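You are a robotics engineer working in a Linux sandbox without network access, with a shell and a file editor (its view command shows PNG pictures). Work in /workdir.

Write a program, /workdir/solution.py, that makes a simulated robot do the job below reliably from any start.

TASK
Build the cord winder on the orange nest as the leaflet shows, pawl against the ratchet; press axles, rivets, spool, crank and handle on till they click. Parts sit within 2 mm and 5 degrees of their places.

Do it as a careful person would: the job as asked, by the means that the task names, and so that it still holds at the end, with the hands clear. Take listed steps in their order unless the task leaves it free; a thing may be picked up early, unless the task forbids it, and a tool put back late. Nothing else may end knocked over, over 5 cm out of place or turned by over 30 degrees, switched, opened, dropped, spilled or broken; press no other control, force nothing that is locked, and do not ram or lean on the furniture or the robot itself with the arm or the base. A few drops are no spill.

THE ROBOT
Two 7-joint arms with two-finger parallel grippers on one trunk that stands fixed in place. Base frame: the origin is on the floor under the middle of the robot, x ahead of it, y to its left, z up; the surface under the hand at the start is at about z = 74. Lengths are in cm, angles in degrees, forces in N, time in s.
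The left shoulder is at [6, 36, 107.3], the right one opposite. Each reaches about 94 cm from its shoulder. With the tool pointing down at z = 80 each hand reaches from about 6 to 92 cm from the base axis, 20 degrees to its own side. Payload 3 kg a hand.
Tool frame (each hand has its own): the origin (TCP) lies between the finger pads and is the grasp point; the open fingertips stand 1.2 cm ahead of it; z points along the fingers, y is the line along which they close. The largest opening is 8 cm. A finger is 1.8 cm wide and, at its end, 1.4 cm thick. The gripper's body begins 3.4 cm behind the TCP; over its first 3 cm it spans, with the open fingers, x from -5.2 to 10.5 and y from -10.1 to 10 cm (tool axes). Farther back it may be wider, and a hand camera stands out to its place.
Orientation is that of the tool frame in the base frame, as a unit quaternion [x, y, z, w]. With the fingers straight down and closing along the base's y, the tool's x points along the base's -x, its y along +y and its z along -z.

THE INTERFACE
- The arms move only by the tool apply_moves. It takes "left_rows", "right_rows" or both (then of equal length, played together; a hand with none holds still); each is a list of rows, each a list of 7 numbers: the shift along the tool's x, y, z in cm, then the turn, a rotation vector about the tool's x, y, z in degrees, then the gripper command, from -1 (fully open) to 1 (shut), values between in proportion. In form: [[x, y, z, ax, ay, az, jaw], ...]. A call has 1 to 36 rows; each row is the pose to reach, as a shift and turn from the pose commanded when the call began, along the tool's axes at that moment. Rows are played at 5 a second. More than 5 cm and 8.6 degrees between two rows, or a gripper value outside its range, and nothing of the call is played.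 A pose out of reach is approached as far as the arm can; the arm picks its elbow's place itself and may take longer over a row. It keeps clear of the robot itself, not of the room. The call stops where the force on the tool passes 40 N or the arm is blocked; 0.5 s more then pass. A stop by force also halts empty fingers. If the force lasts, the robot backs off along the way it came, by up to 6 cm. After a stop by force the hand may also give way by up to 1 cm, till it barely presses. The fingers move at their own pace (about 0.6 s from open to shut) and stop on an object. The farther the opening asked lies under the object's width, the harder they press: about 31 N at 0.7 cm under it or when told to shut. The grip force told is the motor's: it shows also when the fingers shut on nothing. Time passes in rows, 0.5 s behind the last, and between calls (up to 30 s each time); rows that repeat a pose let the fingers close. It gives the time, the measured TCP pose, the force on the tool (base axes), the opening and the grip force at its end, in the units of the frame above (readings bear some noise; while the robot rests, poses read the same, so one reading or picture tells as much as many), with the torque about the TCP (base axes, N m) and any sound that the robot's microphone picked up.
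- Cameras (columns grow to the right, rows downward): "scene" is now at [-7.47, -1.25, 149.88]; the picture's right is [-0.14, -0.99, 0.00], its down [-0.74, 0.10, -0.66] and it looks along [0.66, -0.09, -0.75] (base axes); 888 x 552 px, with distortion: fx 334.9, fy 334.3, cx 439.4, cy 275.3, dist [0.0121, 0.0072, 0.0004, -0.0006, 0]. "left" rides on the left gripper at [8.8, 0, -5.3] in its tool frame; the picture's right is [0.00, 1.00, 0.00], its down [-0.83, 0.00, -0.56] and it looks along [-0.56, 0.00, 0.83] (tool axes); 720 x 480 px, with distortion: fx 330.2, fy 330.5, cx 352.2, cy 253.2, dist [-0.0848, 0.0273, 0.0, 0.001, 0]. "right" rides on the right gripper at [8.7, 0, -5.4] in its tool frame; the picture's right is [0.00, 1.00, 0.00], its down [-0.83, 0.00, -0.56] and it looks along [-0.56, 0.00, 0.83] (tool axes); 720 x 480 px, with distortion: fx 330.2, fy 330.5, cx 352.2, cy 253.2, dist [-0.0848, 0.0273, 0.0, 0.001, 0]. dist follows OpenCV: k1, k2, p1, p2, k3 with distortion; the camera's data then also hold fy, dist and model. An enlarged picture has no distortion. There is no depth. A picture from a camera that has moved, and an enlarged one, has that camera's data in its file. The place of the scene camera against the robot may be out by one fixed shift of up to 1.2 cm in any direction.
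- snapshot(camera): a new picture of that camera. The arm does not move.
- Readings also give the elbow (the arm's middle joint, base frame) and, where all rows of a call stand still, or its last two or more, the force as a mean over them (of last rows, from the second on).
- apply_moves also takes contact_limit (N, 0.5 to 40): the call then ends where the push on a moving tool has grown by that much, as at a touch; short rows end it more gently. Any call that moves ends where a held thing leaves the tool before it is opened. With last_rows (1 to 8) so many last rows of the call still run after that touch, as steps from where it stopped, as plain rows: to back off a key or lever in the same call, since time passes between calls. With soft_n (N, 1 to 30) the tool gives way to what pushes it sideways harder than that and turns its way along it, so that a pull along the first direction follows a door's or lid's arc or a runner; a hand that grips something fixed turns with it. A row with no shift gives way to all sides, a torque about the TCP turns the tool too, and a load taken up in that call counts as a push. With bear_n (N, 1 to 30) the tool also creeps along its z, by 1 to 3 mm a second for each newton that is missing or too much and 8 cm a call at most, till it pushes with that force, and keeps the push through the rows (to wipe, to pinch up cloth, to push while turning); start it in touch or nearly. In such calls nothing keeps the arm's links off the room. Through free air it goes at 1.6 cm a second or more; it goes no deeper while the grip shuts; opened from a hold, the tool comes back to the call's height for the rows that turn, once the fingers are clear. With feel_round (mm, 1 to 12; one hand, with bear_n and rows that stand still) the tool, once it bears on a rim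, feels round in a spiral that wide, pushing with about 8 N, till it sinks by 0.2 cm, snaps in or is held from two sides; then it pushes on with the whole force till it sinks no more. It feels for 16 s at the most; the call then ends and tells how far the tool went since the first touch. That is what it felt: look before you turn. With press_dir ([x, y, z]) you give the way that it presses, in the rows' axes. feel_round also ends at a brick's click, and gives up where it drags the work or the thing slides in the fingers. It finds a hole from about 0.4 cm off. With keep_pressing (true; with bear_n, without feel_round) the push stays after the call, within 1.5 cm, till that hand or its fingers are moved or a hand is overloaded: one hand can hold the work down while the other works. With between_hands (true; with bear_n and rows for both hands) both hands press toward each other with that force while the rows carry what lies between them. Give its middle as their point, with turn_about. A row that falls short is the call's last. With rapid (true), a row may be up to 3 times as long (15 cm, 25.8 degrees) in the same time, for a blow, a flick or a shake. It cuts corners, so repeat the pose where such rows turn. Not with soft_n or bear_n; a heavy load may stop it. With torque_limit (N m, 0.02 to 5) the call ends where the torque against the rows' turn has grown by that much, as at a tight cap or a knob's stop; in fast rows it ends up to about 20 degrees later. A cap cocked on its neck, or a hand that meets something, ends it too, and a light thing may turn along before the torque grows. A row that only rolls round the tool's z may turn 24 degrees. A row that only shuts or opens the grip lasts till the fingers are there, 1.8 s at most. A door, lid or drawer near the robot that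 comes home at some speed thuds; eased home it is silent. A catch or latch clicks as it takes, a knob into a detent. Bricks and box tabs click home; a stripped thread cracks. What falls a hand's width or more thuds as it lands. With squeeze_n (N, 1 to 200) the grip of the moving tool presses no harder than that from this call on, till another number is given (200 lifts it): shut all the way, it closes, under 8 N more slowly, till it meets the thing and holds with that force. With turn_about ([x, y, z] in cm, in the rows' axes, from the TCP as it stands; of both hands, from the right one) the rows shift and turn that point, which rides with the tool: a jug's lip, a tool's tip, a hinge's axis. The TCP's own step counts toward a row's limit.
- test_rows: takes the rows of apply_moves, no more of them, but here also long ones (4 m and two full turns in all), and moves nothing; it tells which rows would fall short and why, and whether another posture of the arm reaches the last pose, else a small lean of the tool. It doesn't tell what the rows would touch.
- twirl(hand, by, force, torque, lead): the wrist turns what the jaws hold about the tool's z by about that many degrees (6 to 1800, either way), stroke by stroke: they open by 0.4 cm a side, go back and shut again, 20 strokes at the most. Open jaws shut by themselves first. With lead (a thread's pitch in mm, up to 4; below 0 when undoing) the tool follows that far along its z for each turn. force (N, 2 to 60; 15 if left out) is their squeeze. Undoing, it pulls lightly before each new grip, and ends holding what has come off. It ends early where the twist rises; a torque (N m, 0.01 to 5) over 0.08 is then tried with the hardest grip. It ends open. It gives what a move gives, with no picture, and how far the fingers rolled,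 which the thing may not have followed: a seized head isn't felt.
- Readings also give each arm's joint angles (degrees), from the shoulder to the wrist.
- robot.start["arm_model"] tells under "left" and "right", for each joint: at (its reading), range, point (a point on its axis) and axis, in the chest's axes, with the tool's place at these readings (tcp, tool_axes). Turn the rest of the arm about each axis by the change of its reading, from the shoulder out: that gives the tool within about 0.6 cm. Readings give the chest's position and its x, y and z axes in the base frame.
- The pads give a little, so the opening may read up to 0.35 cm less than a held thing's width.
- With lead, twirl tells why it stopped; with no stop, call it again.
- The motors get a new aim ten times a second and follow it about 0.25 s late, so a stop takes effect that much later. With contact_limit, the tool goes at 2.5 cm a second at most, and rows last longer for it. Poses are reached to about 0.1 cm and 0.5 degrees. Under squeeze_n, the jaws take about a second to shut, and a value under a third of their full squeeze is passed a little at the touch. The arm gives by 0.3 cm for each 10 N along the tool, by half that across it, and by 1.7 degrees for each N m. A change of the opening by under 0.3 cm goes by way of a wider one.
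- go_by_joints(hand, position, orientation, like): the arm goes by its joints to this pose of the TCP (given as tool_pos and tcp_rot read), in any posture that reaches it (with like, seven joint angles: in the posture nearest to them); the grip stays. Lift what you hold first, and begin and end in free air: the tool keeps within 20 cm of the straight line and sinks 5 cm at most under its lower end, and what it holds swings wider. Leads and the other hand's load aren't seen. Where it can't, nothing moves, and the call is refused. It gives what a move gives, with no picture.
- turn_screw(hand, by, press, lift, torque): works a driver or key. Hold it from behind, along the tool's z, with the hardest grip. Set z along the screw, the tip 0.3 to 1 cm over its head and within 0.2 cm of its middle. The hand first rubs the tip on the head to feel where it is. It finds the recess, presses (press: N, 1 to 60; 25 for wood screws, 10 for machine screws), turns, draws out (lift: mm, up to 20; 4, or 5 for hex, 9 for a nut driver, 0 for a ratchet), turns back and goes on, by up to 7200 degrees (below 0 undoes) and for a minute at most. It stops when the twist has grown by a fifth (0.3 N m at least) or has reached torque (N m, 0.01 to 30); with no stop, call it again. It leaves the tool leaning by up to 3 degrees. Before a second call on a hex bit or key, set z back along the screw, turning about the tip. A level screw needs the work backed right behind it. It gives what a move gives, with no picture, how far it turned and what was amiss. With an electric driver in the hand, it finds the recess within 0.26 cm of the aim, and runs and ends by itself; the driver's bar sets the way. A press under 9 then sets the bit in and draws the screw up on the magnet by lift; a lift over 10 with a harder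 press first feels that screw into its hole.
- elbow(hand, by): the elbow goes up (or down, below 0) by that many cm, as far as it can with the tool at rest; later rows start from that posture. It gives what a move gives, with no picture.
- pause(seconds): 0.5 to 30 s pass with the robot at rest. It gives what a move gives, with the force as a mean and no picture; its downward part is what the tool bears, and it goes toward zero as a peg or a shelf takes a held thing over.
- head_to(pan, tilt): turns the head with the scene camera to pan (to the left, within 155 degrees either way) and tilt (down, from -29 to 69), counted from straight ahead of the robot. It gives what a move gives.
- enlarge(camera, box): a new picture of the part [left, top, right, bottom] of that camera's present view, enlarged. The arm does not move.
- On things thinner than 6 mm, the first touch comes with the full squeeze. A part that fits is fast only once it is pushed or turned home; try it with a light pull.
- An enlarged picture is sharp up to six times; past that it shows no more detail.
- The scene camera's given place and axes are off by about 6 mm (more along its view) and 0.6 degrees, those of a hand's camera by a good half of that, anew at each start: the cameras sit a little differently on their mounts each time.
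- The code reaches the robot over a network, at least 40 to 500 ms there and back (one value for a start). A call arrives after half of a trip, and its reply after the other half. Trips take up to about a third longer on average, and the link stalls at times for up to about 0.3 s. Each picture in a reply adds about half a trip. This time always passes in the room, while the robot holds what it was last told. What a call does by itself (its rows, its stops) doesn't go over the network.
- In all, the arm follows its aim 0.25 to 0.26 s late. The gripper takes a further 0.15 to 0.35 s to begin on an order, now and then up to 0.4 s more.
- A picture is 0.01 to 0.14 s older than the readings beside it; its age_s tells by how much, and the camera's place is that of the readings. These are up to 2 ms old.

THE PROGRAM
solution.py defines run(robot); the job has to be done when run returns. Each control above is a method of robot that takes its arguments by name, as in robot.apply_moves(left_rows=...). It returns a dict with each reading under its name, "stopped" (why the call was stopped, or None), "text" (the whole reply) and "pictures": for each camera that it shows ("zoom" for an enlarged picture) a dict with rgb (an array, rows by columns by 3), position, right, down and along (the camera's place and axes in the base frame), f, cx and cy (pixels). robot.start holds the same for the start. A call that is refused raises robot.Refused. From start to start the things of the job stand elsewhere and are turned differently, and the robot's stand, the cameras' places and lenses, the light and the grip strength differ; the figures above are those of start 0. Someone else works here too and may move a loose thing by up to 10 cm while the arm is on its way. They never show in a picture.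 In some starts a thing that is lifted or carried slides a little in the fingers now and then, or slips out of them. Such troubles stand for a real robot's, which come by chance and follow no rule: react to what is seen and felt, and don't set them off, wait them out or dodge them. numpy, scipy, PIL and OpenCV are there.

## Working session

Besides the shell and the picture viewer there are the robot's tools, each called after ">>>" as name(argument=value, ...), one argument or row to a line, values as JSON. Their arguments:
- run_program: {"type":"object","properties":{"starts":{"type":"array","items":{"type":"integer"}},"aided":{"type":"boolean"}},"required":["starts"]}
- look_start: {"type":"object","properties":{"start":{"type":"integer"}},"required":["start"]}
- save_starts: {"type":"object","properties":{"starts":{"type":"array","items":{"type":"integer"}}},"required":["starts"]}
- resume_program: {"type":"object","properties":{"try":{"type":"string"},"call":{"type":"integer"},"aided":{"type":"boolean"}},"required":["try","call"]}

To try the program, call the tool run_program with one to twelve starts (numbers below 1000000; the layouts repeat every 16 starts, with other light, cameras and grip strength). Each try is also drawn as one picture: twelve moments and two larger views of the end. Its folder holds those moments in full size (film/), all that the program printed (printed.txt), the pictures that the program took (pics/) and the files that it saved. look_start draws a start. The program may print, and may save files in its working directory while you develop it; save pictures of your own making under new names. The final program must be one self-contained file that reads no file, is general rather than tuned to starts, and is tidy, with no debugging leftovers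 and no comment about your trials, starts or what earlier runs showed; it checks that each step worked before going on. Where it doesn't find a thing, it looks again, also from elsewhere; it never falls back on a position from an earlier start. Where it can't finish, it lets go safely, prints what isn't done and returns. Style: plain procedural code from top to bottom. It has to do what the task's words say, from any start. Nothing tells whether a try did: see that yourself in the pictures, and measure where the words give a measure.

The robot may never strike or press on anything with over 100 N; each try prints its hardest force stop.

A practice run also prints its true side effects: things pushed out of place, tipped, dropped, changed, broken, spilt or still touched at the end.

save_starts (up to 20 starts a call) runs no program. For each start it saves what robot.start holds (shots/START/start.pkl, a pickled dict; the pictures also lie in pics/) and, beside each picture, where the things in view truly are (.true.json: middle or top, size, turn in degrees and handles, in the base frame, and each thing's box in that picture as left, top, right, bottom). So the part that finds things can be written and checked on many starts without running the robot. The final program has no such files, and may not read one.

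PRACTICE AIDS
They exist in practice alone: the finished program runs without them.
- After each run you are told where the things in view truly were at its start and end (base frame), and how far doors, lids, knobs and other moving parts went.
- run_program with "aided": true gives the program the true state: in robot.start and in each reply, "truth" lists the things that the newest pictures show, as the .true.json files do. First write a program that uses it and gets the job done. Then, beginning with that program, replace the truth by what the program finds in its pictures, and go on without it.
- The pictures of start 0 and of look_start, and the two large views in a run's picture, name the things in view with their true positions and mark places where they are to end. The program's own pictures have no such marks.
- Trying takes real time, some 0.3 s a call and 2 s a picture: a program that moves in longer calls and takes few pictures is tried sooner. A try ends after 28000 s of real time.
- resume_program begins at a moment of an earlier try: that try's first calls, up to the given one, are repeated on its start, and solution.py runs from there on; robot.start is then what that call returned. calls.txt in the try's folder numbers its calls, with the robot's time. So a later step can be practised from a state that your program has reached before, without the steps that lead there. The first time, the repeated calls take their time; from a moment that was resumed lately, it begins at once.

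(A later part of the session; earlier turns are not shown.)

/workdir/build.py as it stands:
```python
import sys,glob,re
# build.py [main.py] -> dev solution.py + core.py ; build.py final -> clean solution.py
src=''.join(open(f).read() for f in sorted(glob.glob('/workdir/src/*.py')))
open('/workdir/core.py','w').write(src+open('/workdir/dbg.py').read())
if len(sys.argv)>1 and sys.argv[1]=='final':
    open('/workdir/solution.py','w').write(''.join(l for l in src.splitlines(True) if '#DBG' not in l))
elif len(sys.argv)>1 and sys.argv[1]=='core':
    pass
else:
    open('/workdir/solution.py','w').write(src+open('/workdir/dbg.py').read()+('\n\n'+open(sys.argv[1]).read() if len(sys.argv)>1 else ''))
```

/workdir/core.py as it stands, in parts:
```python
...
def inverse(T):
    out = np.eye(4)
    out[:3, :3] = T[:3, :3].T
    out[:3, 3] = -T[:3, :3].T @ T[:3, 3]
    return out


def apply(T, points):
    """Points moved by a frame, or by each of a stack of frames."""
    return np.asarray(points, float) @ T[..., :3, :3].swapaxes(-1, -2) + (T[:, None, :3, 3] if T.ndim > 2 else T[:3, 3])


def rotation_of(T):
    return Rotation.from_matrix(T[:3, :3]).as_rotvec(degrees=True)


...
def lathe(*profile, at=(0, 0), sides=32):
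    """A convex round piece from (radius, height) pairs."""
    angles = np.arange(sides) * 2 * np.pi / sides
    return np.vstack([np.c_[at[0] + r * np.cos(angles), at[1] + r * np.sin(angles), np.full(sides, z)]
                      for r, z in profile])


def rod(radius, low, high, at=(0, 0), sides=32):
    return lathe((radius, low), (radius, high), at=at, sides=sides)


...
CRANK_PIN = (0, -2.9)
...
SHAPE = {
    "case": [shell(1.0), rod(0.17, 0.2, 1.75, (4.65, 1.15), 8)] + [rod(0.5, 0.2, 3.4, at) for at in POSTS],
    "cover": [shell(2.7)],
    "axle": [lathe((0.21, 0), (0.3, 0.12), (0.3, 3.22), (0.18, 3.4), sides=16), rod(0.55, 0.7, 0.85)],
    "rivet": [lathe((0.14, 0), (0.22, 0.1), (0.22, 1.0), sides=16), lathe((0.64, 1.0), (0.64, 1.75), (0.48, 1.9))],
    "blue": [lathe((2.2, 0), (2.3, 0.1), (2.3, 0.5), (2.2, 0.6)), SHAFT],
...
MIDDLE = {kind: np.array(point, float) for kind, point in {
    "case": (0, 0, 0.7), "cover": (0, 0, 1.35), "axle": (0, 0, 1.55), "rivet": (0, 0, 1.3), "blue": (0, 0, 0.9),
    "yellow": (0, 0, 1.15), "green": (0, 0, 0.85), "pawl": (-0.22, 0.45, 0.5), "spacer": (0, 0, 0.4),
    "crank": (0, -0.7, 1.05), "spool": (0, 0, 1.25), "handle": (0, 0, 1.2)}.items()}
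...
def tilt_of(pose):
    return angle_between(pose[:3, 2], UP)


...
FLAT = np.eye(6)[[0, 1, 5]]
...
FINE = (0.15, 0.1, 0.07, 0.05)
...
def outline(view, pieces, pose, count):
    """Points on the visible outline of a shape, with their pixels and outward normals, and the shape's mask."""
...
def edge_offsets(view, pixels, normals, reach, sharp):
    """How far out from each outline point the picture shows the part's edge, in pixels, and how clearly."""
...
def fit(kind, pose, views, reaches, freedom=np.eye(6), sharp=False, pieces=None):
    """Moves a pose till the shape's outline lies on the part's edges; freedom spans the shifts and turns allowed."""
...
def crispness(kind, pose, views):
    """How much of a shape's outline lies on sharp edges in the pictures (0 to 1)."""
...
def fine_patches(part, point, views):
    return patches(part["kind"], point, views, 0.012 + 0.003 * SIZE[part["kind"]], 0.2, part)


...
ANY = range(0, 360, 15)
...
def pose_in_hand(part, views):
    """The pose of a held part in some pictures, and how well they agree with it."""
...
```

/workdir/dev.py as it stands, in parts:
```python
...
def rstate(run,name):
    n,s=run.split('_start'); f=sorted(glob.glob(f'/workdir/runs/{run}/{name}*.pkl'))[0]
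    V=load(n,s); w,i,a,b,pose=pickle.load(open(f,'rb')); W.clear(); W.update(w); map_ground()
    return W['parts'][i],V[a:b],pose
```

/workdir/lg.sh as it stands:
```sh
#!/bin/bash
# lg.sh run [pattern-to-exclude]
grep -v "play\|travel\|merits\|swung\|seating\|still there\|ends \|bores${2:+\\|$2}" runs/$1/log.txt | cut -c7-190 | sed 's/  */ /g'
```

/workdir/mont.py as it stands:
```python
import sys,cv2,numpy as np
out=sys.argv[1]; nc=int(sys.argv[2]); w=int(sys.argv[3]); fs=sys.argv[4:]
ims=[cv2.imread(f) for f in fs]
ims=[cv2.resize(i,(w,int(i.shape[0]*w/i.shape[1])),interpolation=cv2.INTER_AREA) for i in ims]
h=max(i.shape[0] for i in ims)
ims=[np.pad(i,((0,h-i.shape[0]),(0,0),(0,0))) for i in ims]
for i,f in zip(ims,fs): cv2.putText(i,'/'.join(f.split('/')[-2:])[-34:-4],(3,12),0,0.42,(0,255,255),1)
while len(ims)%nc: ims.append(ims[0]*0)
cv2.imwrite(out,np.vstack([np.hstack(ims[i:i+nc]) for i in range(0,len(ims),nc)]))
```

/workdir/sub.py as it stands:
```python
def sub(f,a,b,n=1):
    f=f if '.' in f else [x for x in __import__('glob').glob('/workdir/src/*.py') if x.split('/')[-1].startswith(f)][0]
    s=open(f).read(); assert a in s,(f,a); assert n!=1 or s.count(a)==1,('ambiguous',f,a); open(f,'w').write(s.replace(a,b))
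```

```bash
cd /workdir && for s in 37 40 30; do echo == $s; ./lg.sh 026_start$s "sink\|press\|RSS\|CASE\|CHECKP\|calib\|MOUNTED\|LOCATE\|SITS [ars]" | sed 's/TRUTH d/T/' | cut -c1-120 | awk '/PICK cover/{exit} 1' | grep -v "IN HAND.*\[0. 0. 0.\]\|LOWER.*True\|PICK axle.*lean 0"; done; grep -h -B6 "slipped" runs/026_start35/log.txt runs/026_start39/log.txt | cut -c1-220 | head -24
```

```text
== 37
 78 v19] nest [64.01732457 1.47679588 75.24780163] -90.01248025931824
 141 v35] FOUND case 1.02 spool 0.95 blue 0.96 green 0.91 yellow 0.97 handle 0.99 spacer 0.94 spacer 0.88 cover 0.93 cra
 191 v38] PICK spacer left cost 1.55 w 1.2 lean 0 tip [0. 0. 0.15]
 217 v40] SET DOWN spacer 0.18 [49.1 3. 75.4]
 251 v43] PICK crank right cost 2.34 w 0.56 lean 0 tip [-0. -2.9 2.15]
 280 v45] IN HAND crank score 0.93 moved(tool) [-0.058 0.011 -0.118] [-0.6 1.4 2.5] 
 280 v45] SET DOWN crank 0.03 [40.9 -2. 77.2]
 314 v48] PICK case left cost 1.23 w 1.0 lean 0 tip [-7. -1.9 1.35]
 344 v51] IN HAND case score 0.94 moved(tool) [-0.011 0.07 0.036] [-0. 0. -0.2] T [ 0.08 -0.02 -0.01] tilt 0.5/0 yaw -11
 344 v51] SET DOWN case 0.03 [43.6 -5.6 76.6]
 382 v54] PICK case right cost 1.13 w 5.8 lean 0 tip [-0. 0. 0.25]
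 412 v57] IN HAND case score 0.94 moved(tool) [ 0.074 -0.035 -0.04 ] [-0. 0. 0.1] T [ 0.05 -0.03 0.12] tilt 0.1/0 yaw -6
 436 v57] LOWER case 0.04 False
 458 v60] SITS case [-0.06 -0.01 -0.06] -0.0 agree 0.80 crisp 0.97 T [ 0.01 0.04 -0.01] tilt 0.0/0 yaw -90.0/-90.0
 471 v63] PICK axle right cost 4.07 w 1.1 lean 9 tip [-0.24 0. 1.26]
 511 v66] HANDOVER axle 1.65 0.6
 862 v101] PICK blue left cost 0.64 w 1.4 lean 0 tip [0. 0. 1.45]
 895 v104] IN HAND blue score 0.78 moved(tool) [ 0.007 -0.046 -0.005] [ 1.9 -3.1 2.1] T [0.01 0.09 0.04] tilt 3.8/0 yaw 
 926 v104] LOWER blue -0.02 False
 950 v107] SITS blue [ 0.07 -0.06 -0.04] 0.5 agree 0.93 crisp 0.73 T [-0.03 0.01 0.09] tilt 0.0/2 yaw -101.4/104.0
 972 v110] PICK yellow right cost 0.6 w 1.4 lean 0 tip [0. 0. 1.55]
 998 v113] IN HAND yellow score 0.85 moved(tool) [ 0.09 -0.035 -0.035] [-2.9 -3.6 -0.5] T [ 0.08 -0.11 0.05] tilt 4.9/0 
 1028 v113] LOWER yellow 0.01 False
 1052 v116] SITS yellow [ 0.06 0.06 -0.03] -3.2 agree 0.94 crisp 0.73 T [-0.01 -0.03 -0. ] tilt 0.0/2 yaw 86.6/90.0
 1067 v119] PICK pawl left cost 2.08 w 1.3 lean 15 tip [-0.2 0.12 0.63]
 1095 v122] IN HAND pawl score 0.93 moved(tool) [-0.016 0.062 -0.05 ] [ 0.3 -0. -1.2] T [ 0.07 -0.06 0.03] tilt 15.3/15 
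 1128 v122] LOWER pawl -0.11 False
 1154 v125] SITS pawl [-0.02 -0.04 -0.13] -1.1 agree 0.83 crisp 0.82 T [ 0.04 -0.06 0. ] tilt 0.0/1 yaw -91.3/-90.0
 1176 v128] PICK green left cost 1.26 w 4.18 lean 0 tip [0. 0. 0.3]
 1206 v131] IN HAND green score 0.8 moved(tool) [-0.07 0. 0.024] [0. 0. 0.9] T [-0.07 -0.06 -0.03] tilt 0.2/1 yaw -115.5
 1238 v131] LOWER green -0.11 False
 1260 v134] SITS green [-0.03 -0.02 -0.04] -2.0 agree 0.93 crisp 0.66 T [0.01 0.04 0.1 ] tilt 0.0/1 yaw -92.6/90.0
 1274 v137] PICK spacer left cost 2.14 w 1.2 lean 0 tip [0. 0. 0.15]
 1325 v140] LOWER spacer -0.08 False
 1362 v146] PICK spacer right cost 2.14 w 1.2 lean 0 tip [-0. 0. 0.15]
 1414 v149] LOWER spacer -0.01 False
== 40
 91 v19] nest [63.98237983 -3.5114269 75.22093054] -89.95936230962208
 165 v35] FOUND case 0.99 spool 1.00 blue 0.98 green 0.86 yellow 1.00 handle 0.99 spacer 0.95 spacer 0.88 cover 0.89 cra
 211 v38] PICK blue right cost 0.44 w 1.4 lean 0 tip [-0. 0. 1.25]
 240 v40] IN HAND blue score 0.77 moved(tool) [ 0.05 0.05 -0.04] [-1.3 -2.9 -2. ] T [ 0. -0.08 0.08] tilt 3.2/0 yaw -73.
 240 v40] SET DOWN blue 0.04 [48.2 -5.3 76.4]
 277 v43] PICK case left cost 1.33 w 1.0 lean 0 tip [-7. -1.9 1.35]
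 316 v47] PICK case left cost 1.3 w 1.0 lean 0 tip [-7. -1.9 1.35]
 353 v51] PICK case left cost 1.53 w 1.0 lean 0 tip [7. 1.9 1.35]
 395 v55] PICK case left cost 1.28 w 1.0 lean 0 tip [-7. -1.9 1.35]
 431 v59] PICK case left cost 1.51 w 1.0 lean 0 tip [7. 1.9 1.35]
 475 v63] PICK case left cost 1.5 w 1.0 lean 0 tip [7. 1.9 1.35]
 513 v66] IN HAND case score 0.9 moved(tool) [0.362 0.156 0.047] [ 0. 0. -1.3] T [ 0.08 -0.1 -0.01] tilt 0.2/0 yaw 61.2/
 513 v66] SET DOWN case 0.27 [47.3 5.3 76.6]
 551 v69] PICK case right cost 2.47 w 5.8 lean 15 tip [-2.77 -0. 0.43]
 588 v72] IN HAND case score 0.92 moved(tool) [ 0.072 -0.04 -0.049] [ 0. 0. -0.] T [ 0.01 -0.07 0.04] tilt 14.6/15 yaw -
 617 v72] LOWER case 0.11 False
 640 v75] SITS case [ 0.01 -0.04 -0.02] 0.2 agree 0.83 crisp 0.98 T [ 0.04 -0.02 0. ] tilt 0.0/0 yaw -89.8/-90.0
 763 v87] PICK axle left cost 5.42 w 1.1 lean 2 tip [-0.43 0. 1.08]
 810 v90] IN HAND axle score 0.91 moved(tool) [0.036 0. 0.077] [0. 2.8 0. ] T [-0.01 -0.03 0.04] tilt 77.7/79 yaw 89.8/-
 810 v90] HANDOVER axle 2.28 0.6
 1029 v107] PICK axle left cost 1.1 w 0.6 lean 15 tip [0.02 0.06 1.76]
 1134 v116] PICK blue right cost 0.89 w 1.4 lean 0 tip [-0. 0. 2.75]
 1163 v119] IN HAND blue score 0.77 moved(tool) [ 0.082 -0. 0.017] [-0. -0. 0.1] T [ 0.01 -0.14 -0.04] tilt 0.1/1 yaw -7
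 1201 v119] LOWER blue -0.07 False
 1228 v122] SITS blue [-0.06 0.04 -0.05] -2.8 agree 0.93 crisp 0.75 T [-0.03 -0.04 0.05] tilt 0.0/0 yaw -68.5/6.0
 1244 v125] PICK yellow right cost 0.96 w 1.4 lean 0 tip [0. 0. 2.75]
 1278 v128] IN HAND yellow score 0.84 moved(tool) [ 0.034 0.031 -0.052] [ 0.1 -0.1 0.1] T [ 0. -0.06 0.02] tilt 0.3/1 ya
 1316 v128] LOWER yellow -0.05 False
 1344 v131] SITS yellow [ 0.02 0.01 -0.03] -0.9 agree 0.94 crisp 0.76 T [-0.02 0.02 0.07] tilt 0.0/1 yaw 89.6/91.0
 1366 v134] PICK pawl left cost 2.18 w 1.3 lean 0 tip [0. 0. 0.75]
 1398 v137] IN HAND pawl score 0.93 moved(tool) [0.03 0.016 0.03 ] [-0. -0. 0.2] T [-0.01 0.02 -0.03] tilt 0.1/0 yaw -89
 1434 v137] LOWER pawl -0.1 False
 1471 v140] SITS pawl [ 0.04 0. -0.08] 0.6 agree 0.80 crisp 0.91 T [ 0.02 -0.04 0.02] tilt 0.0/1 yaw -88.9/-88.0
 1487 v143] PICK green right cost 1.6 w 4.18 lean 15 tip [0. 0.12 0.42]
 1524 v146] IN HAND green score 0.8 moved(tool) [ 0.067 -0. -0.012] [0.1 0. 0.5] T [0.01 0.02 0. ] tilt 14.9/15 yaw 24.6
 1560 v146] LOWER green -0.11 False
 1587 v149] SITS green [-0.03 0.02 -0.02] 2.1 agree 0.93 crisp 0.70 T [0.01 0.03 0.09] tilt 0.0/1 yaw 9.5/77.0
 1610 v152] PICK spacer left cost 2.31 w 1.2 lean 0 tip [0. 0. 0.15]
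 1667 v155] LOWER spacer -0.04 False
 1725 v161] PICK spacer left cost 2.41 w 1.2 lean 0 tip [0. 0. 0.15]
 1790 v164] LOWER spacer -0.08 False
== 30
 82 v19] nest [58.96702671 1.51520737 75.1909914 ] -90.0050228302315
 149 v35] FOUND case 0.99 spool 1.00 blue 0.99 green 0.88 yellow 1.00 handle 0.88 spacer 0.94 spacer 0.91 cover 0.90 cra
 199 v38] PICK blue left cost 0.43 w 1.4 lean 0 tip [0. 0. 1.25]
 226 v40] IN HAND blue score 0.76 moved(tool) [ 0.156 0. -0.01 ] [ 0. 0. -0.1] T [-0.01 0.17 -0.03] tilt 0.1/0 yaw -105.
 226 v40] SET DOWN blue 0.03 [40.7 -3.8 76.4]
 335 v59] FOUND case 1.00 spool 1.00 blue 0.97 green 0.87 yellow 0.99 handle 0.88 spacer 0.94 spacer 0.91 cover 0.88 cra
 389 v62] PICK handle left cost 0.43 w 1.8 lean 0 tip [0. 0. 0.25]
 415 v64] SET DOWN handle 0.03 [45.8 3.2 75.4]
 449 v67] PICK case left cost 1.2 w 1.0 lean 0 tip [-7. -1.9 1.35]
 479 v70] IN HAND case score 0.94 moved(tool) [-0.023 -0.031 0.02 ] [-0. 0. -0.] T [-0.02 0.04 -0.01] tilt 0.1/0 yaw -13
 479 v70] SET DOWN case 0.02 [39.5 21.1 76.5]
 518 v73] PICK case left cost 1.11 w 5.8 lean 0 tip [0. 0. 0.25]
 545 v76] IN HAND case score 0.96 moved(tool) [ 0.007 -0.041 0.044] [-0. -0. 0.3] T [-0.07 0.02 -0.02] tilt 0.2/0 yaw -1
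 571 v76] LOWER case -0.05 False
 590 v79] SITS case [ 0.01 0.04 -0.02] -0.1 agree 0.81 crisp 0.97 T [ 0.01 0. -0.03] tilt 0.0/0 yaw -90.1/-90.0
 773 v100] PICK axle left cost 4.15 w 1.1 lean 9 tip [-0.24 0. 1.26]
 806 v103] HANDOVER axle 1.55 0.6
 1009 v120] PICK blue left cost 0.64 w 1.4 lean 0 tip [0. 0. 2.05]
 1038 v123] IN HAND blue score 0.78 moved(tool) [ 0.026 0.042 -0.006] [-1.3 0.1 -0.1] T [-0.03 0.08 -0.09] tilt 1.3/1 ya
 1069 v123] LOWER blue -0.08 False
 1091 v126] SITS blue [ 0. -0. -0.07] -0.8 agree 0.88 crisp 0.73 T [ 0.02 -0.02 0. ] tilt 0.0/1 yaw -90.3/114.0
 1114 v129] PICK yellow right cost 0.89 w 1.4 lean 0 tip [0. 0. 2.75]
 1142 v132] IN HAND yellow score 0.84 moved(tool) [ 0.009 -0. -0.015] [-0. 0. 0.1] T [ 0.03 -0. -0.01] tilt 0.3/0 yaw 59
 1176 v132] LOWER yellow -0.04 False
 1203 v135] SITS yellow [ 0.02 -0.02 -0.04] -3.1 agree 0.94 crisp 0.73 T [ 0.02 -0.01 0.03] tilt 0.0/0 yaw 87.4/-89.0
 1218 v138] PICK pawl left cost 2.16 w 1.3 lean 0 tip [0. 0. 0.75]
 1250 v141] IN HAND pawl score 0.92 moved(tool) [ 0.037 0.024 -0.01 ] [0. 0. 0.8] T [-0.01 0.01 -0.07] tilt 0.2/0 yaw -9
 1284 v141] LOWER pawl -0.08 False
 1309 v144] SITS pawl [ 0.03 -0.03 -0.13] 1.4 agree 0.82 crisp 0.84 T [-0.05 -0.03 -0.06] tilt 0.0/3 yaw -87.7/-87.0
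 1323 v147] PICK green left cost 1.25 w 4.18 lean 0 tip [0. 0. 0.3]
 1352 v150] IN HAND green score 0.79 moved(tool) [-0.036 -0. -0.003] [-0. -0. 1.4] T [-0.03 0.07 -0.08] tilt 0.1/0 yaw 1
 1387 v150] LOWER green -0.09 False
 1411 v153] SITS green [ 0.05 0.01 -0.05] -3.1 agree 0.94 crisp 0.67 T [ 0.02 -0. 0.04] tilt 0.0/0 yaw -175.5/133.0
 1425 v156] PICK spacer left cost 2.12 w 1.2 lean 0 tip [0. 0. 0.15]
 1480 v159] LOWER spacer -0.03 False
 1516 v165] PICK spacer left cost 2.28 w 1.2 lean 0 tip [0. 0. 0.15]
 1568 v168] LOWER spacer -0.07 False
 1613 v174] DRAG -1 4.5 right [80.9 -8.3 77.3] [ 0.29 -0.05 -0.96]
 1670 v177] DRAG -1 4.0 right [80.6 -8.1 77.1] [ 0.29 -0.04 -0.96]
 1726 v180] DRAG -1 2.5 right [79.6 -7.7 77.3] [ 0.17 -0.02 -0.98]
[2282  2690 v217] play left 1 {'contact_limit': 4.0} [76.02, 24.11, 75.39] miss [-0.09  0.13  0.03] F [0.2, 0.7, 0.4] w 3.14  
[2283  2692 v217] play left 1 {'contact_limit': 4.0} [76.03, 24.11, 75.4] miss [-0.12  0.13  0.03] F [-0.3, -0.3, -0.5] w 3.14  
[2284  2693 v217] play left 2 {} [76.0, 23.99, 75.4] miss [-0.15  0.01  0.03] F [0.5, 0.2, 0.8] w 1.73  
[2287  2694 v217] play left 6 {} [76.16, 24.11, 79.46] miss [0.01 0.13 0.09] F [-0.2, 0.6, -0.3] w 1.72  
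[2289  2697 v217] play left 2 {} [76.25, 24.16, 85.37] miss [ 0.1   0.18 -0.  ] F [-0.5, 1.1, 1.0] w 1.72  
[2291  2698 v217] travel left [44.78, -1.75, 85.44] miss [-0.12 -0.02  0.07] [ 42  19   1 129  -1  31 -45] w 0.0 stopped (left hand): the held thing left the tool; the commanded pose is now the measured one {'heard': 'th
[2291  2701 v217] TROUBLE Trouble('the handle slipped out of the fingers') 
--
[1059  1100 v122] swung [0.  0.  1.7 1.7 1.7 1.5 2.4] [3.88 3.88 3.85 3.85 3.85 3.85 3.88] [0.89 0.89 0.89 0.89 0.89 0.89 0.91]
[1059  1100 v122] IN HAND pawl score 0.89 moved(tool) [ 0.038 -0.037 -0.023] [-0.6 -0.   2.3] TRUTH d [0.01 0.04 0.05] tilt 14.7/14 yaw 88.1/89.0
[1059  1100 v122] seating pawl inf
[1059  1100 v122] SET DOWN pawl 0.51 [44.2 -5.4 76. ]
[1063  1100 v122] travel right [44.02, -37.98, 104.02] miss [0.02 0.02 0.01] [ -3 -27   0 151   0  56  -3] w 7.98  
[1064  1105 v122] travel left [44.54, -6.11, 79.27] miss [ 0.32 -0.69  0.87] [ 52  30  -4 121  -6  27 -84] w 0.0 stopped (left hand): the held thing left the tool; the commanded pose is now the measured one 
[1064  1108 v122] TROUBLE Trouble('the pawl slipped out of the fingers') 
--
[1623  1882 v193] IN HAND pawl score 0.93 moved(tool) [-0.029  0.05  -0.09 ] [-5.2  2.9 -1. ] TRUTH d [-0.02  0.03  0.01] tilt 93.0/90 yaw -4.9/2.0
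[1623  1882 v193] seating pawl inf
[1624  1882 v193] HANDOVER pawl inf 1.3
[1624  1882 v193] SET DOWN pawl 7.18 [45.7 -5.5 75.6]
[1628  1882 v193] travel left [44.01, 38.03, 103.97] miss [ 0.01  0.03 -0.04] [ -3 -27   0 151   0  56  -3] w 7.98  
[1630  1887 v193] travel right [45.71, -5.5, 77.99] miss [ 0.02 -0.01 -0.  ] [ 38  25  -1 137  -4  15  29] w 0.02 stopped (right hand): the held thing left the tool; the commanded pose is now the measured one 
[1630  1890 v193] TROUBLE Trouble('the pawl slipped out of the fingers') 
--
```

```bash
cd /workdir && ls runs/026_start40/o2[234]*hand*.jpg runs/026_start37/o2[012]*hand*.jpg && python3 mont.py pics/a.png 1 1200 runs/026_start40/o2[234]*hand*.jpg runs/026_start37/o21*hand_spool.jpg runs/026_start37/o22*hand*.jpg; grep -h "swung" runs/026_start40/log.txt | tail -3;  grep -h "swung" runs/026_start37/log.txt | tail -3
```

```text
runs/026_start37/o205_hand_crank.jpg
runs/026_start37/o214_hand_spool.jpg
runs/026_start37/o220_near_handle.jpg
runs/026_start37/o223_hand_handle.jpg
runs/026_start37/o226_seat_handle.jpg
runs/026_start40/o224_hand_crank.jpg
runs/026_start40/o233_hand_spool.jpg
runs/026_start40/o239_near_handle.jpg
runs/026_start40/o242_hand_handle.jpg
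runs/026_start40/o245_seat_handle.jpg
[2122  2494 v224] swung [ 0.   0.   1.6  1.8  1.7  1.9 22.8] [8.54 8.54 8.73 8.72 8.73 8.72 7.1 ] [0.9  0.9  0.99 0.99 0.99 0.99 0.55]
[2289  2634 v233] swung [ 0.   0.   4.   4.   4.   4.  63.5] [21.96 21.96 22.16 22.16 22.15 22.17 21.  ] [0.76 0.76 0.84 0.84 0.85 0.85 0.53]
[2515  2805 v242] swung [ 0.   0.  14.2 14.2 14.2 14.2 19.6] [6.43 6.43 6.62 6.62 6.62 6.62 6.54] [0.72 0.72 0.97 0.97 0.97 0.97 0.87]
[1837  2010 v205] swung [ 0.   0.   2.6  2.6  2.6  2.7 23.3] [7.92 7.92 8.22 8.22 8.22 8.21 6.98] [0.8  0.8  0.99 0.99 0.99 0.99 0.64]
[1911  2100 v214] swung [ 0.   0.   4.5  4.5  4.6  0.7 68.4] [21.44 21.44 21.68 21.68 21.68 21.41 20.27] [0.75 0.75 0.81 0.81 0.83 0.75 0.52]
[2059  2215 v223] swung [ 0.   0.  14.5 14.5 14.5 25.9 69.8] [6.54 6.54 6.7  6.7  6.7  6.65 6.55] [0.75 0.75 0.94 0.94 0.94 0.82 0.75]
```

View /workdir/pics/a.png

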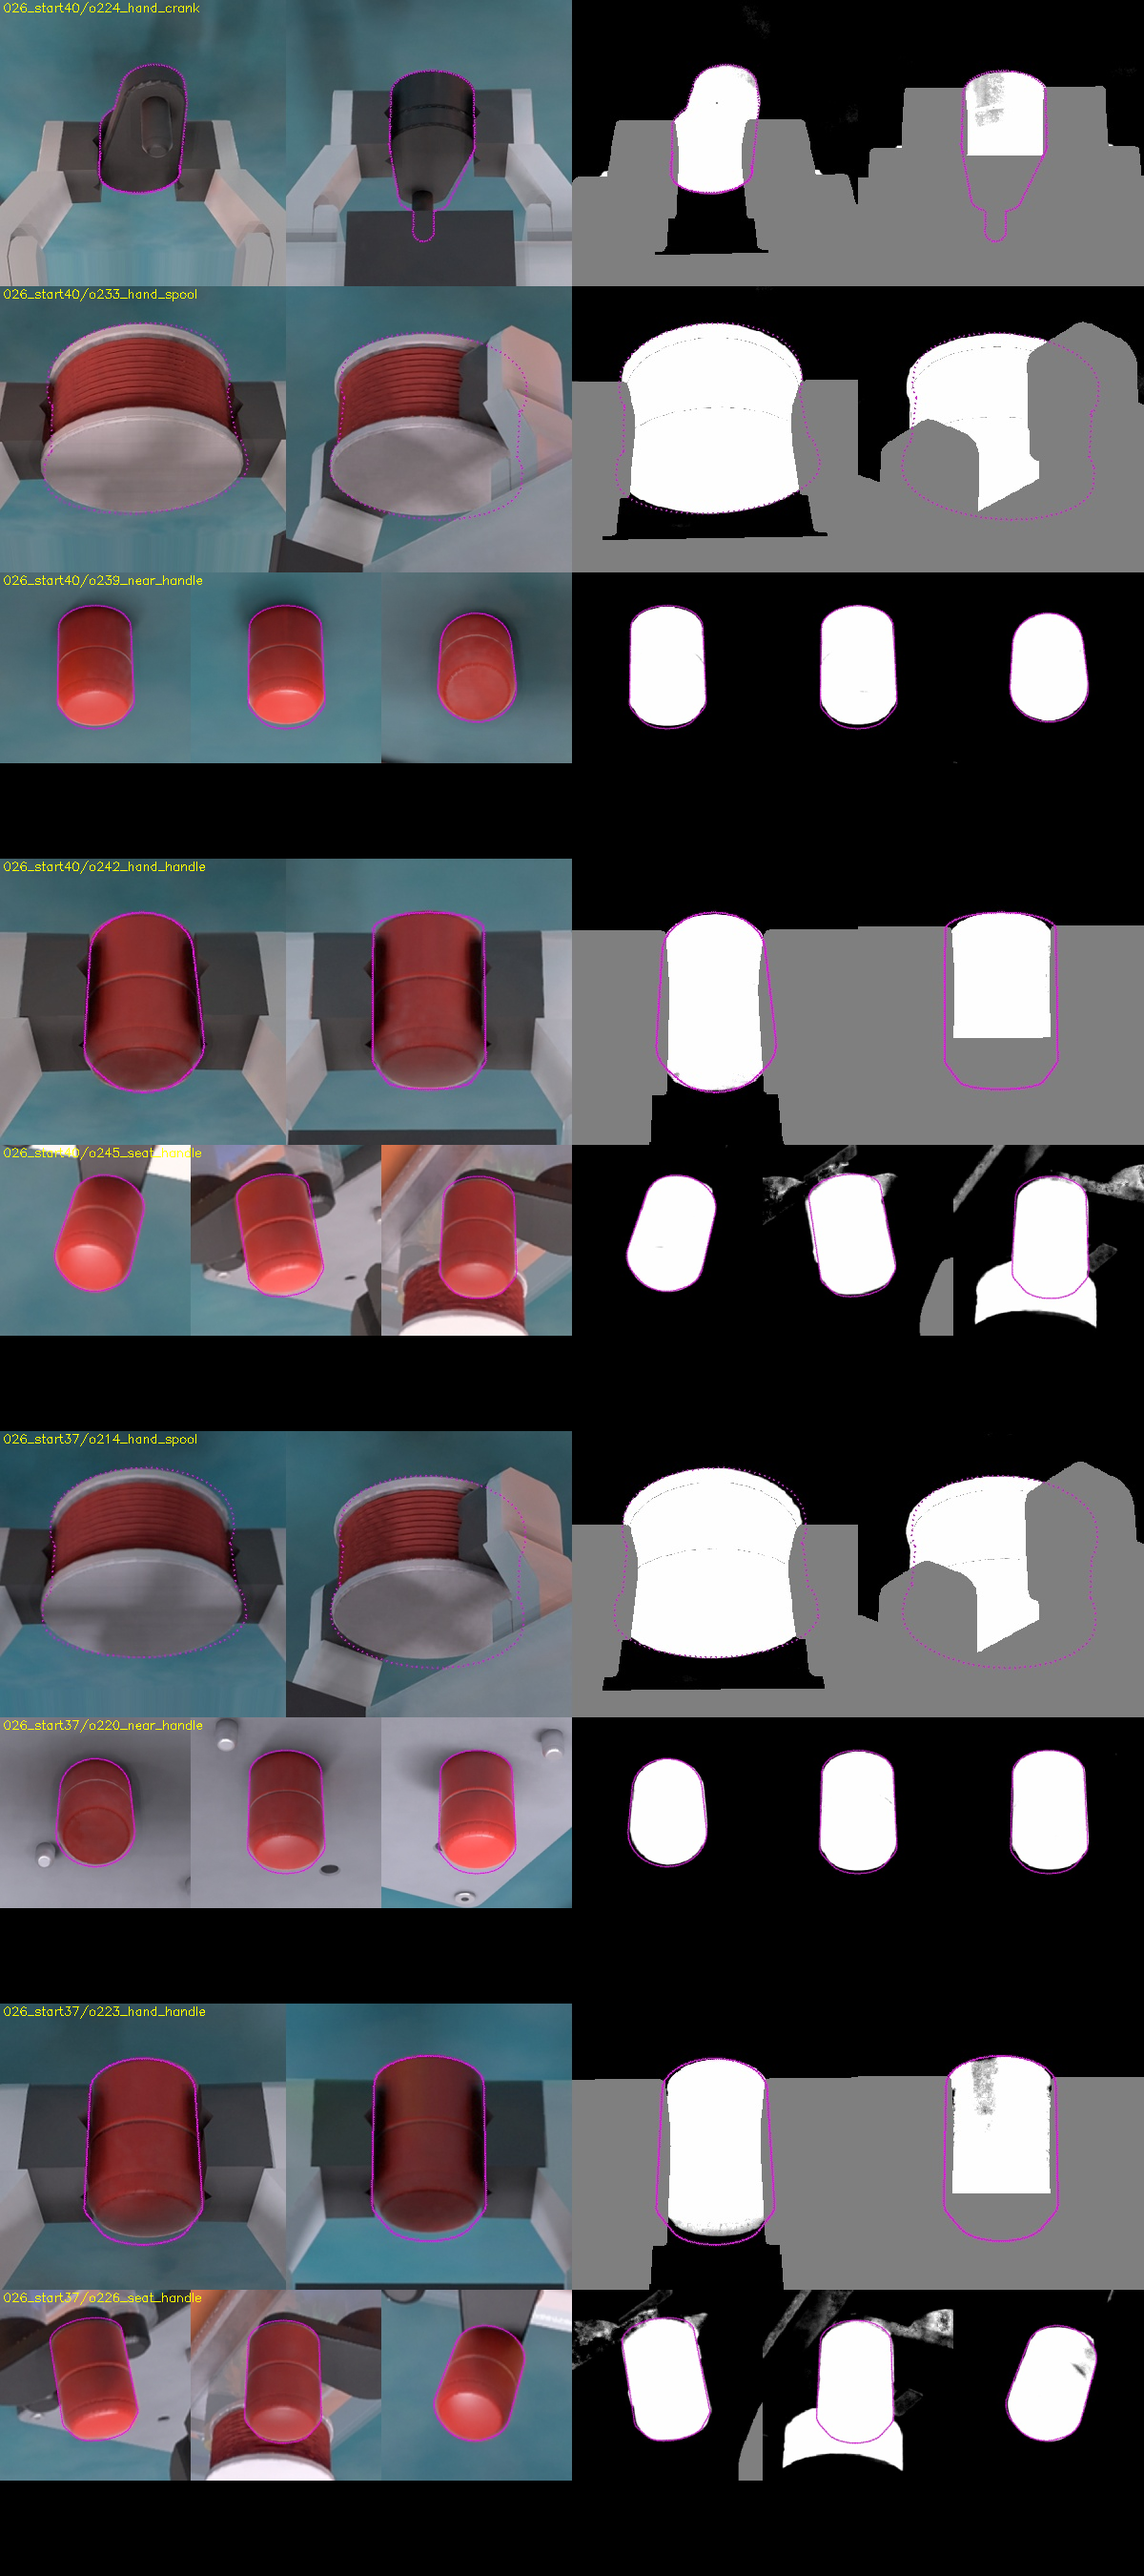

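```bash
cd /workdir && cat > t.py <<'E'
from dev import *
import sys
kind=sys.argv[1]
if len(sys.argv)>2:
    SHAPE[kind]=eval(sys.argv[2])
rows=[]
for f in sorted(glob.glob(f'runs/026_*/o*_near_{kind}.pkl'))[:7]:
    run,name=f.split('/')[1:]
    part,views,pose=rstate(run,name[:4]+'_near')
    if tilt_of(pose)>1: continue
    fine=fine_patches(part,apply(pose,MIDDLE[kind]),views)
    pose=fit(kind,pose,fine,FINE,FLAT,True)
    print(run,round(crispness(kind,pose,fine),2),end='; ')
    for v in fine:
        pts,px,nr,_=outline(v,SHAPE[kind],pose,500)
        off,cl=edge_offsets(v,px,nr,0.2,True)
        depth=(pts-v['T'][:3,3])@v['T'][:3,2]
        out=np.c_[nr,-(nr*(px-v['centre'])).sum(1)/v['f']]@v['T'][:3,:3].T
        loc=apply(inverse(pose),pts); o=out@pose[:3,:3]
        if kind=='crank':
            rad=np.where((loc[:,1]<-1.1)[:,None]&(loc[:,2]>1.05)[:,None],loc[:,:2]-CRANK_PIN,loc[:,:2])
        else: rad=loc[:,:2]
        rows.append(np.c_[np.hypot(*rad.T),loc[:,2],o[:,2],off*depth/v['f'],cl])
R=np.vstack(rows); R=R[R[:,4]>0.25]
print()
import collections
b=collections.defaultdict(list)
for r,z,oz,g,c in R: b[(round(z*10)/10,round(r*10)/10,round(oz*3)/3)].append(g)
for k in sorted(b):
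    if len(b[k])>25: print('z %.1f r %.1f nz %.2f'%k,len(b[k]),'%.3f'%np.median(b[k]))
E
for k in handle spool; do echo $k; timeout 250 python3 t.py $k; done
```

```text
handle
026_start30 0.14; 026_start30 0.72; 026_start30 0.83; 026_start35 0.86; 
z 0.0 r 0.9 nz -0.67 594 0.012
z 0.0 r 0.9 nz -0.33 520 -0.013
z 0.0 r 0.9 nz 0.00 216 -0.003
z 0.1 r 0.9 nz 0.00 79 -0.002
z 0.2 r 0.9 nz 0.00 80 -0.005
z 0.3 r 0.9 nz 0.00 79 -0.005
z 0.4 r 0.9 nz 0.00 80 -0.008
z 0.5 r 0.9 nz 0.00 77 -0.010
z 0.6 r 0.9 nz 0.00 80 -0.009
z 0.7 r 0.9 nz 0.00 77 -0.010
z 0.8 r 0.9 nz 0.00 80 -0.010
z 0.9 r 0.9 nz 0.00 77 -0.011
z 1.0 r 0.9 nz 0.00 76 -0.011
z 1.1 r 0.9 nz 0.00 78 -0.007
z 1.2 r 0.9 nz 0.00 78 -0.013
z 1.3 r 0.9 nz 0.00 81 -0.009
z 1.4 r 0.9 nz 0.00 78 -0.009
z 1.5 r 0.9 nz 0.00 77 -0.007
z 1.6 r 0.9 nz 0.00 80 -0.007
z 1.7 r 0.9 nz 0.00 80 -0.006
z 1.8 r 0.9 nz 0.00 79 -0.005
z 1.9 r 0.9 nz 0.00 79 -0.005
z 2.0 r 0.9 nz 0.00 78 -0.005
z 2.1 r 0.9 nz 0.00 81 -0.013
z 2.2 r 0.9 nz 0.00 152 -0.018
z 2.2 r 0.9 nz 0.33 439 -0.047
z 2.2 r 0.9 nz 0.67 264 -0.049
z 2.3 r 0.8 nz 0.67 70 -0.053
z 2.4 r 0.7 nz 0.67 37 -0.051
z 2.4 r 0.8 nz 0.67 44 -0.055
z 2.5 r 0.7 nz 0.67 342 -0.092
z 2.5 r 0.7 nz 1.00 314 -0.117
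spool
026_start30 0.78; 026_start35 0.67; 026_start37 0.73; 026_start40 0.83; 
z 0.0 r 2.2 nz -0.67 405 -0.031
z 0.0 r 2.2 nz -0.33 324 -0.061
z 0.0 r 2.2 nz 0.00 137 -0.020
z 0.2 r 2.2 nz 0.00 72 -0.011
z 0.2 r 2.2 nz 0.33 60 0.006
z 2.2 r 2.2 nz -0.33 54 0.029
z 2.2 r 2.2 nz 0.00 79 0.002
z 2.3 r 2.2 nz 0.00 46 0.007
z 2.5 r 2.2 nz 0.00 80 -0.008
z 2.5 r 2.2 nz 0.33 253 -0.037
z 2.5 r 2.2 nz 0.67 398 -0.071
z 2.5 r 2.2 nz 1.00 277 -0.108
```

```bash
cd /workdir && sed -i 's/if len(b\[k\])>25: print/if len(b[k])>25 and abs(np.median(b[k]))>0.018: print/' t.py; echo handle; timeout 100 python3 t.py handle '[lathe((0.9,0),(0.9,2.12),(0.83,2.27),(0.64,2.4))]'; echo spool; timeout 100 python3 t.py spool '[lathe((2.12,0),(2.2,0.08),(2.2,0.22)), rod(2.07,.22,2.18), lathe((2.2,2.18),(2.2,2.32),(2.12,2.4))]'; for k in crank rivet spacer axle pawl; do echo $k; timeout 100 python3 t.py $k; done
```

```text
handle
026_start30 0.14; 026_start30 0.95; 026_start30 0.99; 026_start35 0.99; 
z 2.2 r 0.9 nz 0.33 74 -0.031
z 2.3 r 0.8 nz 0.33 177 -0.029
z 2.3 r 0.8 nz 0.67 605 -0.026
z 2.4 r 0.6 nz 0.67 40 -0.031
spool
026_start30 0.98; 026_start35 0.93; 026_start37 0.94; 026_start40 0.96; 
z 0.1 r 2.2 nz -0.67 250 -0.046
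z 0.1 r 2.2 nz -0.33 326 -0.031
z 2.3 r 2.2 nz 0.33 263 0.024
z 2.3 r 2.2 nz 0.67 232 0.031
z 2.4 r 2.1 nz 0.67 166 0.030
z 2.4 r 2.1 nz 1.00 267 0.021
crank
026_start35 0.86; 026_start37 0.85; 026_start37 0.85; 026_start40 0.92; 
z 1.1 r 0.7 nz -0.67 161 -0.022
z 1.1 r 0.7 nz -0.33 43 -0.057
z 1.1 r 0.7 nz 0.00 42 -0.030
z 1.6 r 0.7 nz 0.00 37 -0.023
z 1.6 r 0.7 nz 0.33 107 -0.056
z 1.6 r 0.7 nz 0.67 97 -0.046
z 1.6 r 1.1 nz 1.00 246 -0.026
z 1.6 r 1.2 nz 0.67 51 -0.018
z 1.6 r 1.3 nz 0.67 44 -0.019
z 1.6 r 1.4 nz 0.67 38 -0.021
z 2.6 r 0.3 nz 0.33 49 -0.033
z 2.6 r 0.3 nz 0.67 42 -0.035
z 2.7 r 0.2 nz 0.67 32 0.029
z 2.8 r 0.2 nz 0.67 32 0.069
rivet
026_start30 0.98; 026_start30 0.97; 026_start30 0.99; 026_start30 0.95; 026_start35 0.97; 026_start35 0.98; 026_start35 0.98; 
z 0.0 r 0.1 nz -0.67 259 0.077
z 0.0 r 0.2 nz -0.67 54 0.076
z 0.1 r 0.2 nz -0.67 75 0.065
z 0.1 r 0.2 nz -0.33 279 0.027
z 1.0 r 0.6 nz -0.33 976 0.021
spacer
026_start30 0.99; 026_start30 0.97; 026_start35 0.94; 026_start35 0.99; 026_start35 0.99; 026_start37 0.97; 026_start37 0.99; 
axle
026_start30 0.89; 026_start30 0.93; 026_start30 0.92; 026_start35 0.9; 026_start35 0.93; 026_start35 0.89; 
z 0.0 r 0.2 nz -0.67 258 0.144
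z 0.1 r 0.3 nz -0.67 38 0.104
z 0.7 r 0.5 nz -0.67 293 -0.036
z 3.2 r 0.3 nz 0.33 243 0.021
z 3.2 r 0.3 nz 0.67 171 0.026
z 3.3 r 0.2 nz 0.67 69 0.024
z 3.3 r 0.3 nz 0.67 49 0.024
z 3.4 r 0.2 nz 0.67 167 0.023
z 3.4 r 0.2 nz 1.00 132 0.029
pawl
026_start30 0.91; 026_start35 0.93; 026_start37 0.95; 026_start39 0.9; 
z 0.0 r 0.6 nz -0.33 213 0.018
z 0.0 r 0.8 nz -0.67 26 0.064
z 0.0 r 2.1 nz -0.67 36 0.037
z 0.0 r 2.2 nz -0.67 46 0.029
z 0.0 r 2.3 nz -0.67 43 0.030
z 0.0 r 2.4 nz -0.67 28 0.019
z 0.0 r 2.5 nz -0.67 29 0.018
z 0.6 r 2.2 nz 0.33 26 0.024
z 0.6 r 2.3 nz 0.67 50 0.022
z 0.6 r 2.4 nz 0.33 27 0.028
z 1.3 r 0.6 nz 0.67 288 -0.023
```

```bash
cd /workdir && python3 - <<'E'
from sub import sub
sub('15','''    "crank": [rod(1.08, 0, 1.6), np.vstack([rod(1.08, 1.1, 1.6), rod(0.68, 1.1, 1.6, CRANK_PIN)]),
              lathe((0.28, 1.6), (0.28, 2.62), (0.18, 2.75), at=CRANK_PIN, sides=16)],
    "spool": [rod(2.2, 0, 0.25), rod(2.07, 0.25, 2.25), rod(2.2, 2.25, 2.5)],
    "handle": [lathe((0.9, 0), (0.9, 2.2), (0.68, 2.5))],''','''    "crank": [rod(1.08, 0, 1.58), np.vstack([rod(1.08, 1.12, 1.58), rod(0.64, 1.12, 1.58, CRANK_PIN)]),
              lathe((0.28, 1.58), (0.28, 2.55), (0.17, 2.8), at=CRANK_PIN, sides=16)],
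    "spool": [rod(1.0, 0, 0.1), rod(2.2, 0.1, 0.3), rod(2.07, 0.3, 2.2), rod(2.2, 2.2, 2.4)],
    "handle": [lathe((0.9, 0), (0.9, 2.1), (0.8, 2.27), (0.62, 2.39))],''')
sub('15','lathe((0.21, 0), (0.3, 0.12), (0.3, 3.22), (0.18, 3.4), sides=16)','lathe((0.21, 0), (0.3, 0.12), (0.3, 3.27), (0.2, 3.42), sides=16)')
sub('50','"spool": [((0, 0), 4.4, 0, 2.5, ANY)],','"spool": [((0, 0), 4.4, 0.1, 2.4, ANY)],')
sub('50','"handle": [((0, 0), 1.8, 0, 2.2, ANY)],','"handle": [((0, 0), 1.8, 0, 2.1, ANY)],')
E
python3 build.py core; for k in handle spool crank; do echo $k; timeout 100 python3 t.py $k; done
cat > t2.py <<'E'
from dev import *
import sys
core.log=lambda *a:print(*a) if a[0]=='swung' else None
for kind in sys.argv[1:]:
  for f in sorted(glob.glob(f'runs/026_*/o*_hand_{kind}.pkl')):
    run,name=f.split('/')[1:]
    part,views,old=rstate(run,name[:4]+'_hand')
    pose,score=pose_in_hand(part,views)
    T=views[0]['hands'][0][0]; tk=T@inverse(part['grip']); m=MIDDLE[kind]
    print(run,kind,round(score,2),np.round(T[:3,:3].T@(apply(pose,m)-apply(tk,m)),3),np.round(T[:3,:3].T@rotation_of(pose@inverse(tk)),1),'bottom',np.round(T[:3,:3].T@(pose-tk)[:3,3],2))
E
timeout 400 python3 t2.py handle spool crank
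```

```text
handle
026_start30 0.15; 026_start30 0.98; 026_start30 0.99; 026_start35 0.99; 
spool
026_start30 0.95; 026_start35 0.89; 026_start37 0.97; 026_start40 0.94; 
z 0.1 r 2.2 nz -0.33 286 -0.026
z 2.4 r 2.2 nz 1.00 240 -0.022
crank
026_start35 0.88; 026_start37 0.87; 026_start37 0.92; 026_start40 0.95; 
z 1.1 r 0.6 nz -0.33 35 -0.033
z 1.1 r 0.6 nz 0.00 29 -0.022
z 1.1 r 0.7 nz -0.67 28 0.046
z 2.8 r 0.2 nz 0.33 28 -0.021
swung [0.  0.  4.2 4.2 4.3 0.8 8.2] [6.46 6.46 6.49 6.49 6.49 6.46 6.45] [0.99 0.99 0.99 0.99 0.99 0.99 0.99]
026_start30 handle 0.96 [ 0.025 -0.     0.03 ] [0. 0. 0.] bottom [ 0.02 -0.    0.03]
swung [0.  0.  4.2 4.2 4.3 8.5 9. ] [6.58 6.58 6.6  6.6  6.6  6.58 6.58] [0.99 0.99 0.99 0.99 0.99 0.99 0.99]
026_start30 handle 0.96 [ 0.04   0.    -0.038] [0. 0. 0.] bottom [ 0.04  0.   -0.04]
swung [0.  0.  3.2 3.2 3.5 6.  7.3] [6.73 6.73 6.74 6.74 6.74 6.73 6.73] [0.99 0.99 0.99 0.99 0.99 0.98 0.97]
026_start37 handle 0.96 [ 0.031 -0.     0.012] [0. 0. 0.] bottom [ 0.03 -0.    0.01]
swung [0.  0.  4.3 4.3 4.3 7.8 4.3] [6.63 6.63 6.66 6.66 6.66 6.62 6.66] [0.99 0.99 0.99 0.99 0.99 0.99 0.99]
026_start40 handle 0.96 [ 0.045 -0.    -0.098] [0. 0. 0.] bottom [ 0.04 -0.   -0.1 ]
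swung [ 0.   0.   1.3  1.3  1.3  1.3 69.3] [20.7  20.7  20.72 20.72 20.72 20.72 19.3 ] [0.99 0.99 0.99 0.99 0.99 0.99 0.46]
026_start18 spool 0.95 [ 0.016 -0.    -0.081] [0. 0. 0.] bottom [ 0.02 -0.   -0.08]
swung [ 0.   0.   1.5  1.5  1.5  1.5 72. ] [24.37 24.37 24.38 24.38 24.39 24.39 22.68] [0.98 0.98 0.99 0.99 0.99 0.99 0.54]
026_start30 spool 0.96 [-0.028  0.     0.025] [0. 0. 0.] bottom [-0.03  0.    0.02]
swung [ 0.   0.   1.6  1.6  1.6 89.3 66.3] [22.18 22.18 22.23 22.23 22.22 20.87 20.71] [0.95 0.95 0.99 0.99 0.99 0.63 0.51]
026_start35 spool 0.96 [0.053 0.02  0.053] [-0.6 -1.5  1.6] bottom [0.02 0.03 0.05]
swung [ 0.   0.   1.2  1.2  1.2  1.2 70.4] [22.11 22.11 22.1  22.1  22.09 22.1  20.61] [0.99 0.99 0.99 0.99 0.99 0.99 0.51]
026_start37 spool 0.96 [ 0.021 -0.    -0.036] [0. 0. 0.] bottom [ 0.02 -0.   -0.04]
swung [ 0.   0.   2.1  2.1  2.1 68.3  2.1] [22.43 22.43 22.5  22.5  22.49 20.81 22.49] [0.99 0.99 0.99 0.99 0.99 0.55 0.99]
026_start40 spool 0.96 [0.018 0.    0.023] [0. 0. 0.] bottom [0.02 0.   0.02]
swung [ 0.   0.   2.9  2.9  2.9  2.9 51.1] [10.52 10.52 10.59 10.59 10.57 10.59  8.8 ] [0.98 0.98 0.99 0.99 0.99 0.99 0.75]
026_start30 crank 0.95 [-0.105 -0.001 -0.064] [-0.6  0.  -2.2] bottom [-0.11 -0.03 -0.06]
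swung [ 0.   0.   2.4  2.3  2.4  5.8 13.2] [8.24 8.24 8.26 8.26 8.26 7.62 7.24] [0.98 0.98 0.99 0.99 0.99 0.98 0.47]
026_start35 crank 0.95 [ 0.133  0.035 -0.044] [ 0.  -0.   1.7] bottom [ 0.13  0.01 -0.04]
swung [0.  0.  1.6 1.6 1.7 1.5 2. ] [11.57 11.57 11.51 11.51 11.51 11.49 11.49] [0.99 0.99 0.99 0.99 0.99 0.98 0.98]
026_start37 crank 0.95 [-0.038  0.016 -0.124] [0.  0.  3.3] bottom [ 0.    0.01 -0.12]
swung [ 0.   0.   1.6  1.6  1.6  1.5 22.6] [8.1  8.1  8.22 8.22 8.22 8.22 6.95] [0.91 0.91 0.98 0.98 0.98 0.98 0.63]
026_start37 crank 0.95 [ 0.01   0.029 -0.064] [-0.9  1.3  0.7] bottom [ 0.03  0.04 -0.05]
swung [ 0.   0.   0.7  0.4  4.6  0.4 22. ] [8.7  8.7  8.71 8.72 8.25 8.72 7.11] [0.99 0.99 0.98 0.99 0.89 0.99 0.56]
026_start40 crank 0.95 [0.118 0.06  0.008] [ 0.  -0.   5.2] bottom [ 0.12 -0.    0.01]
```

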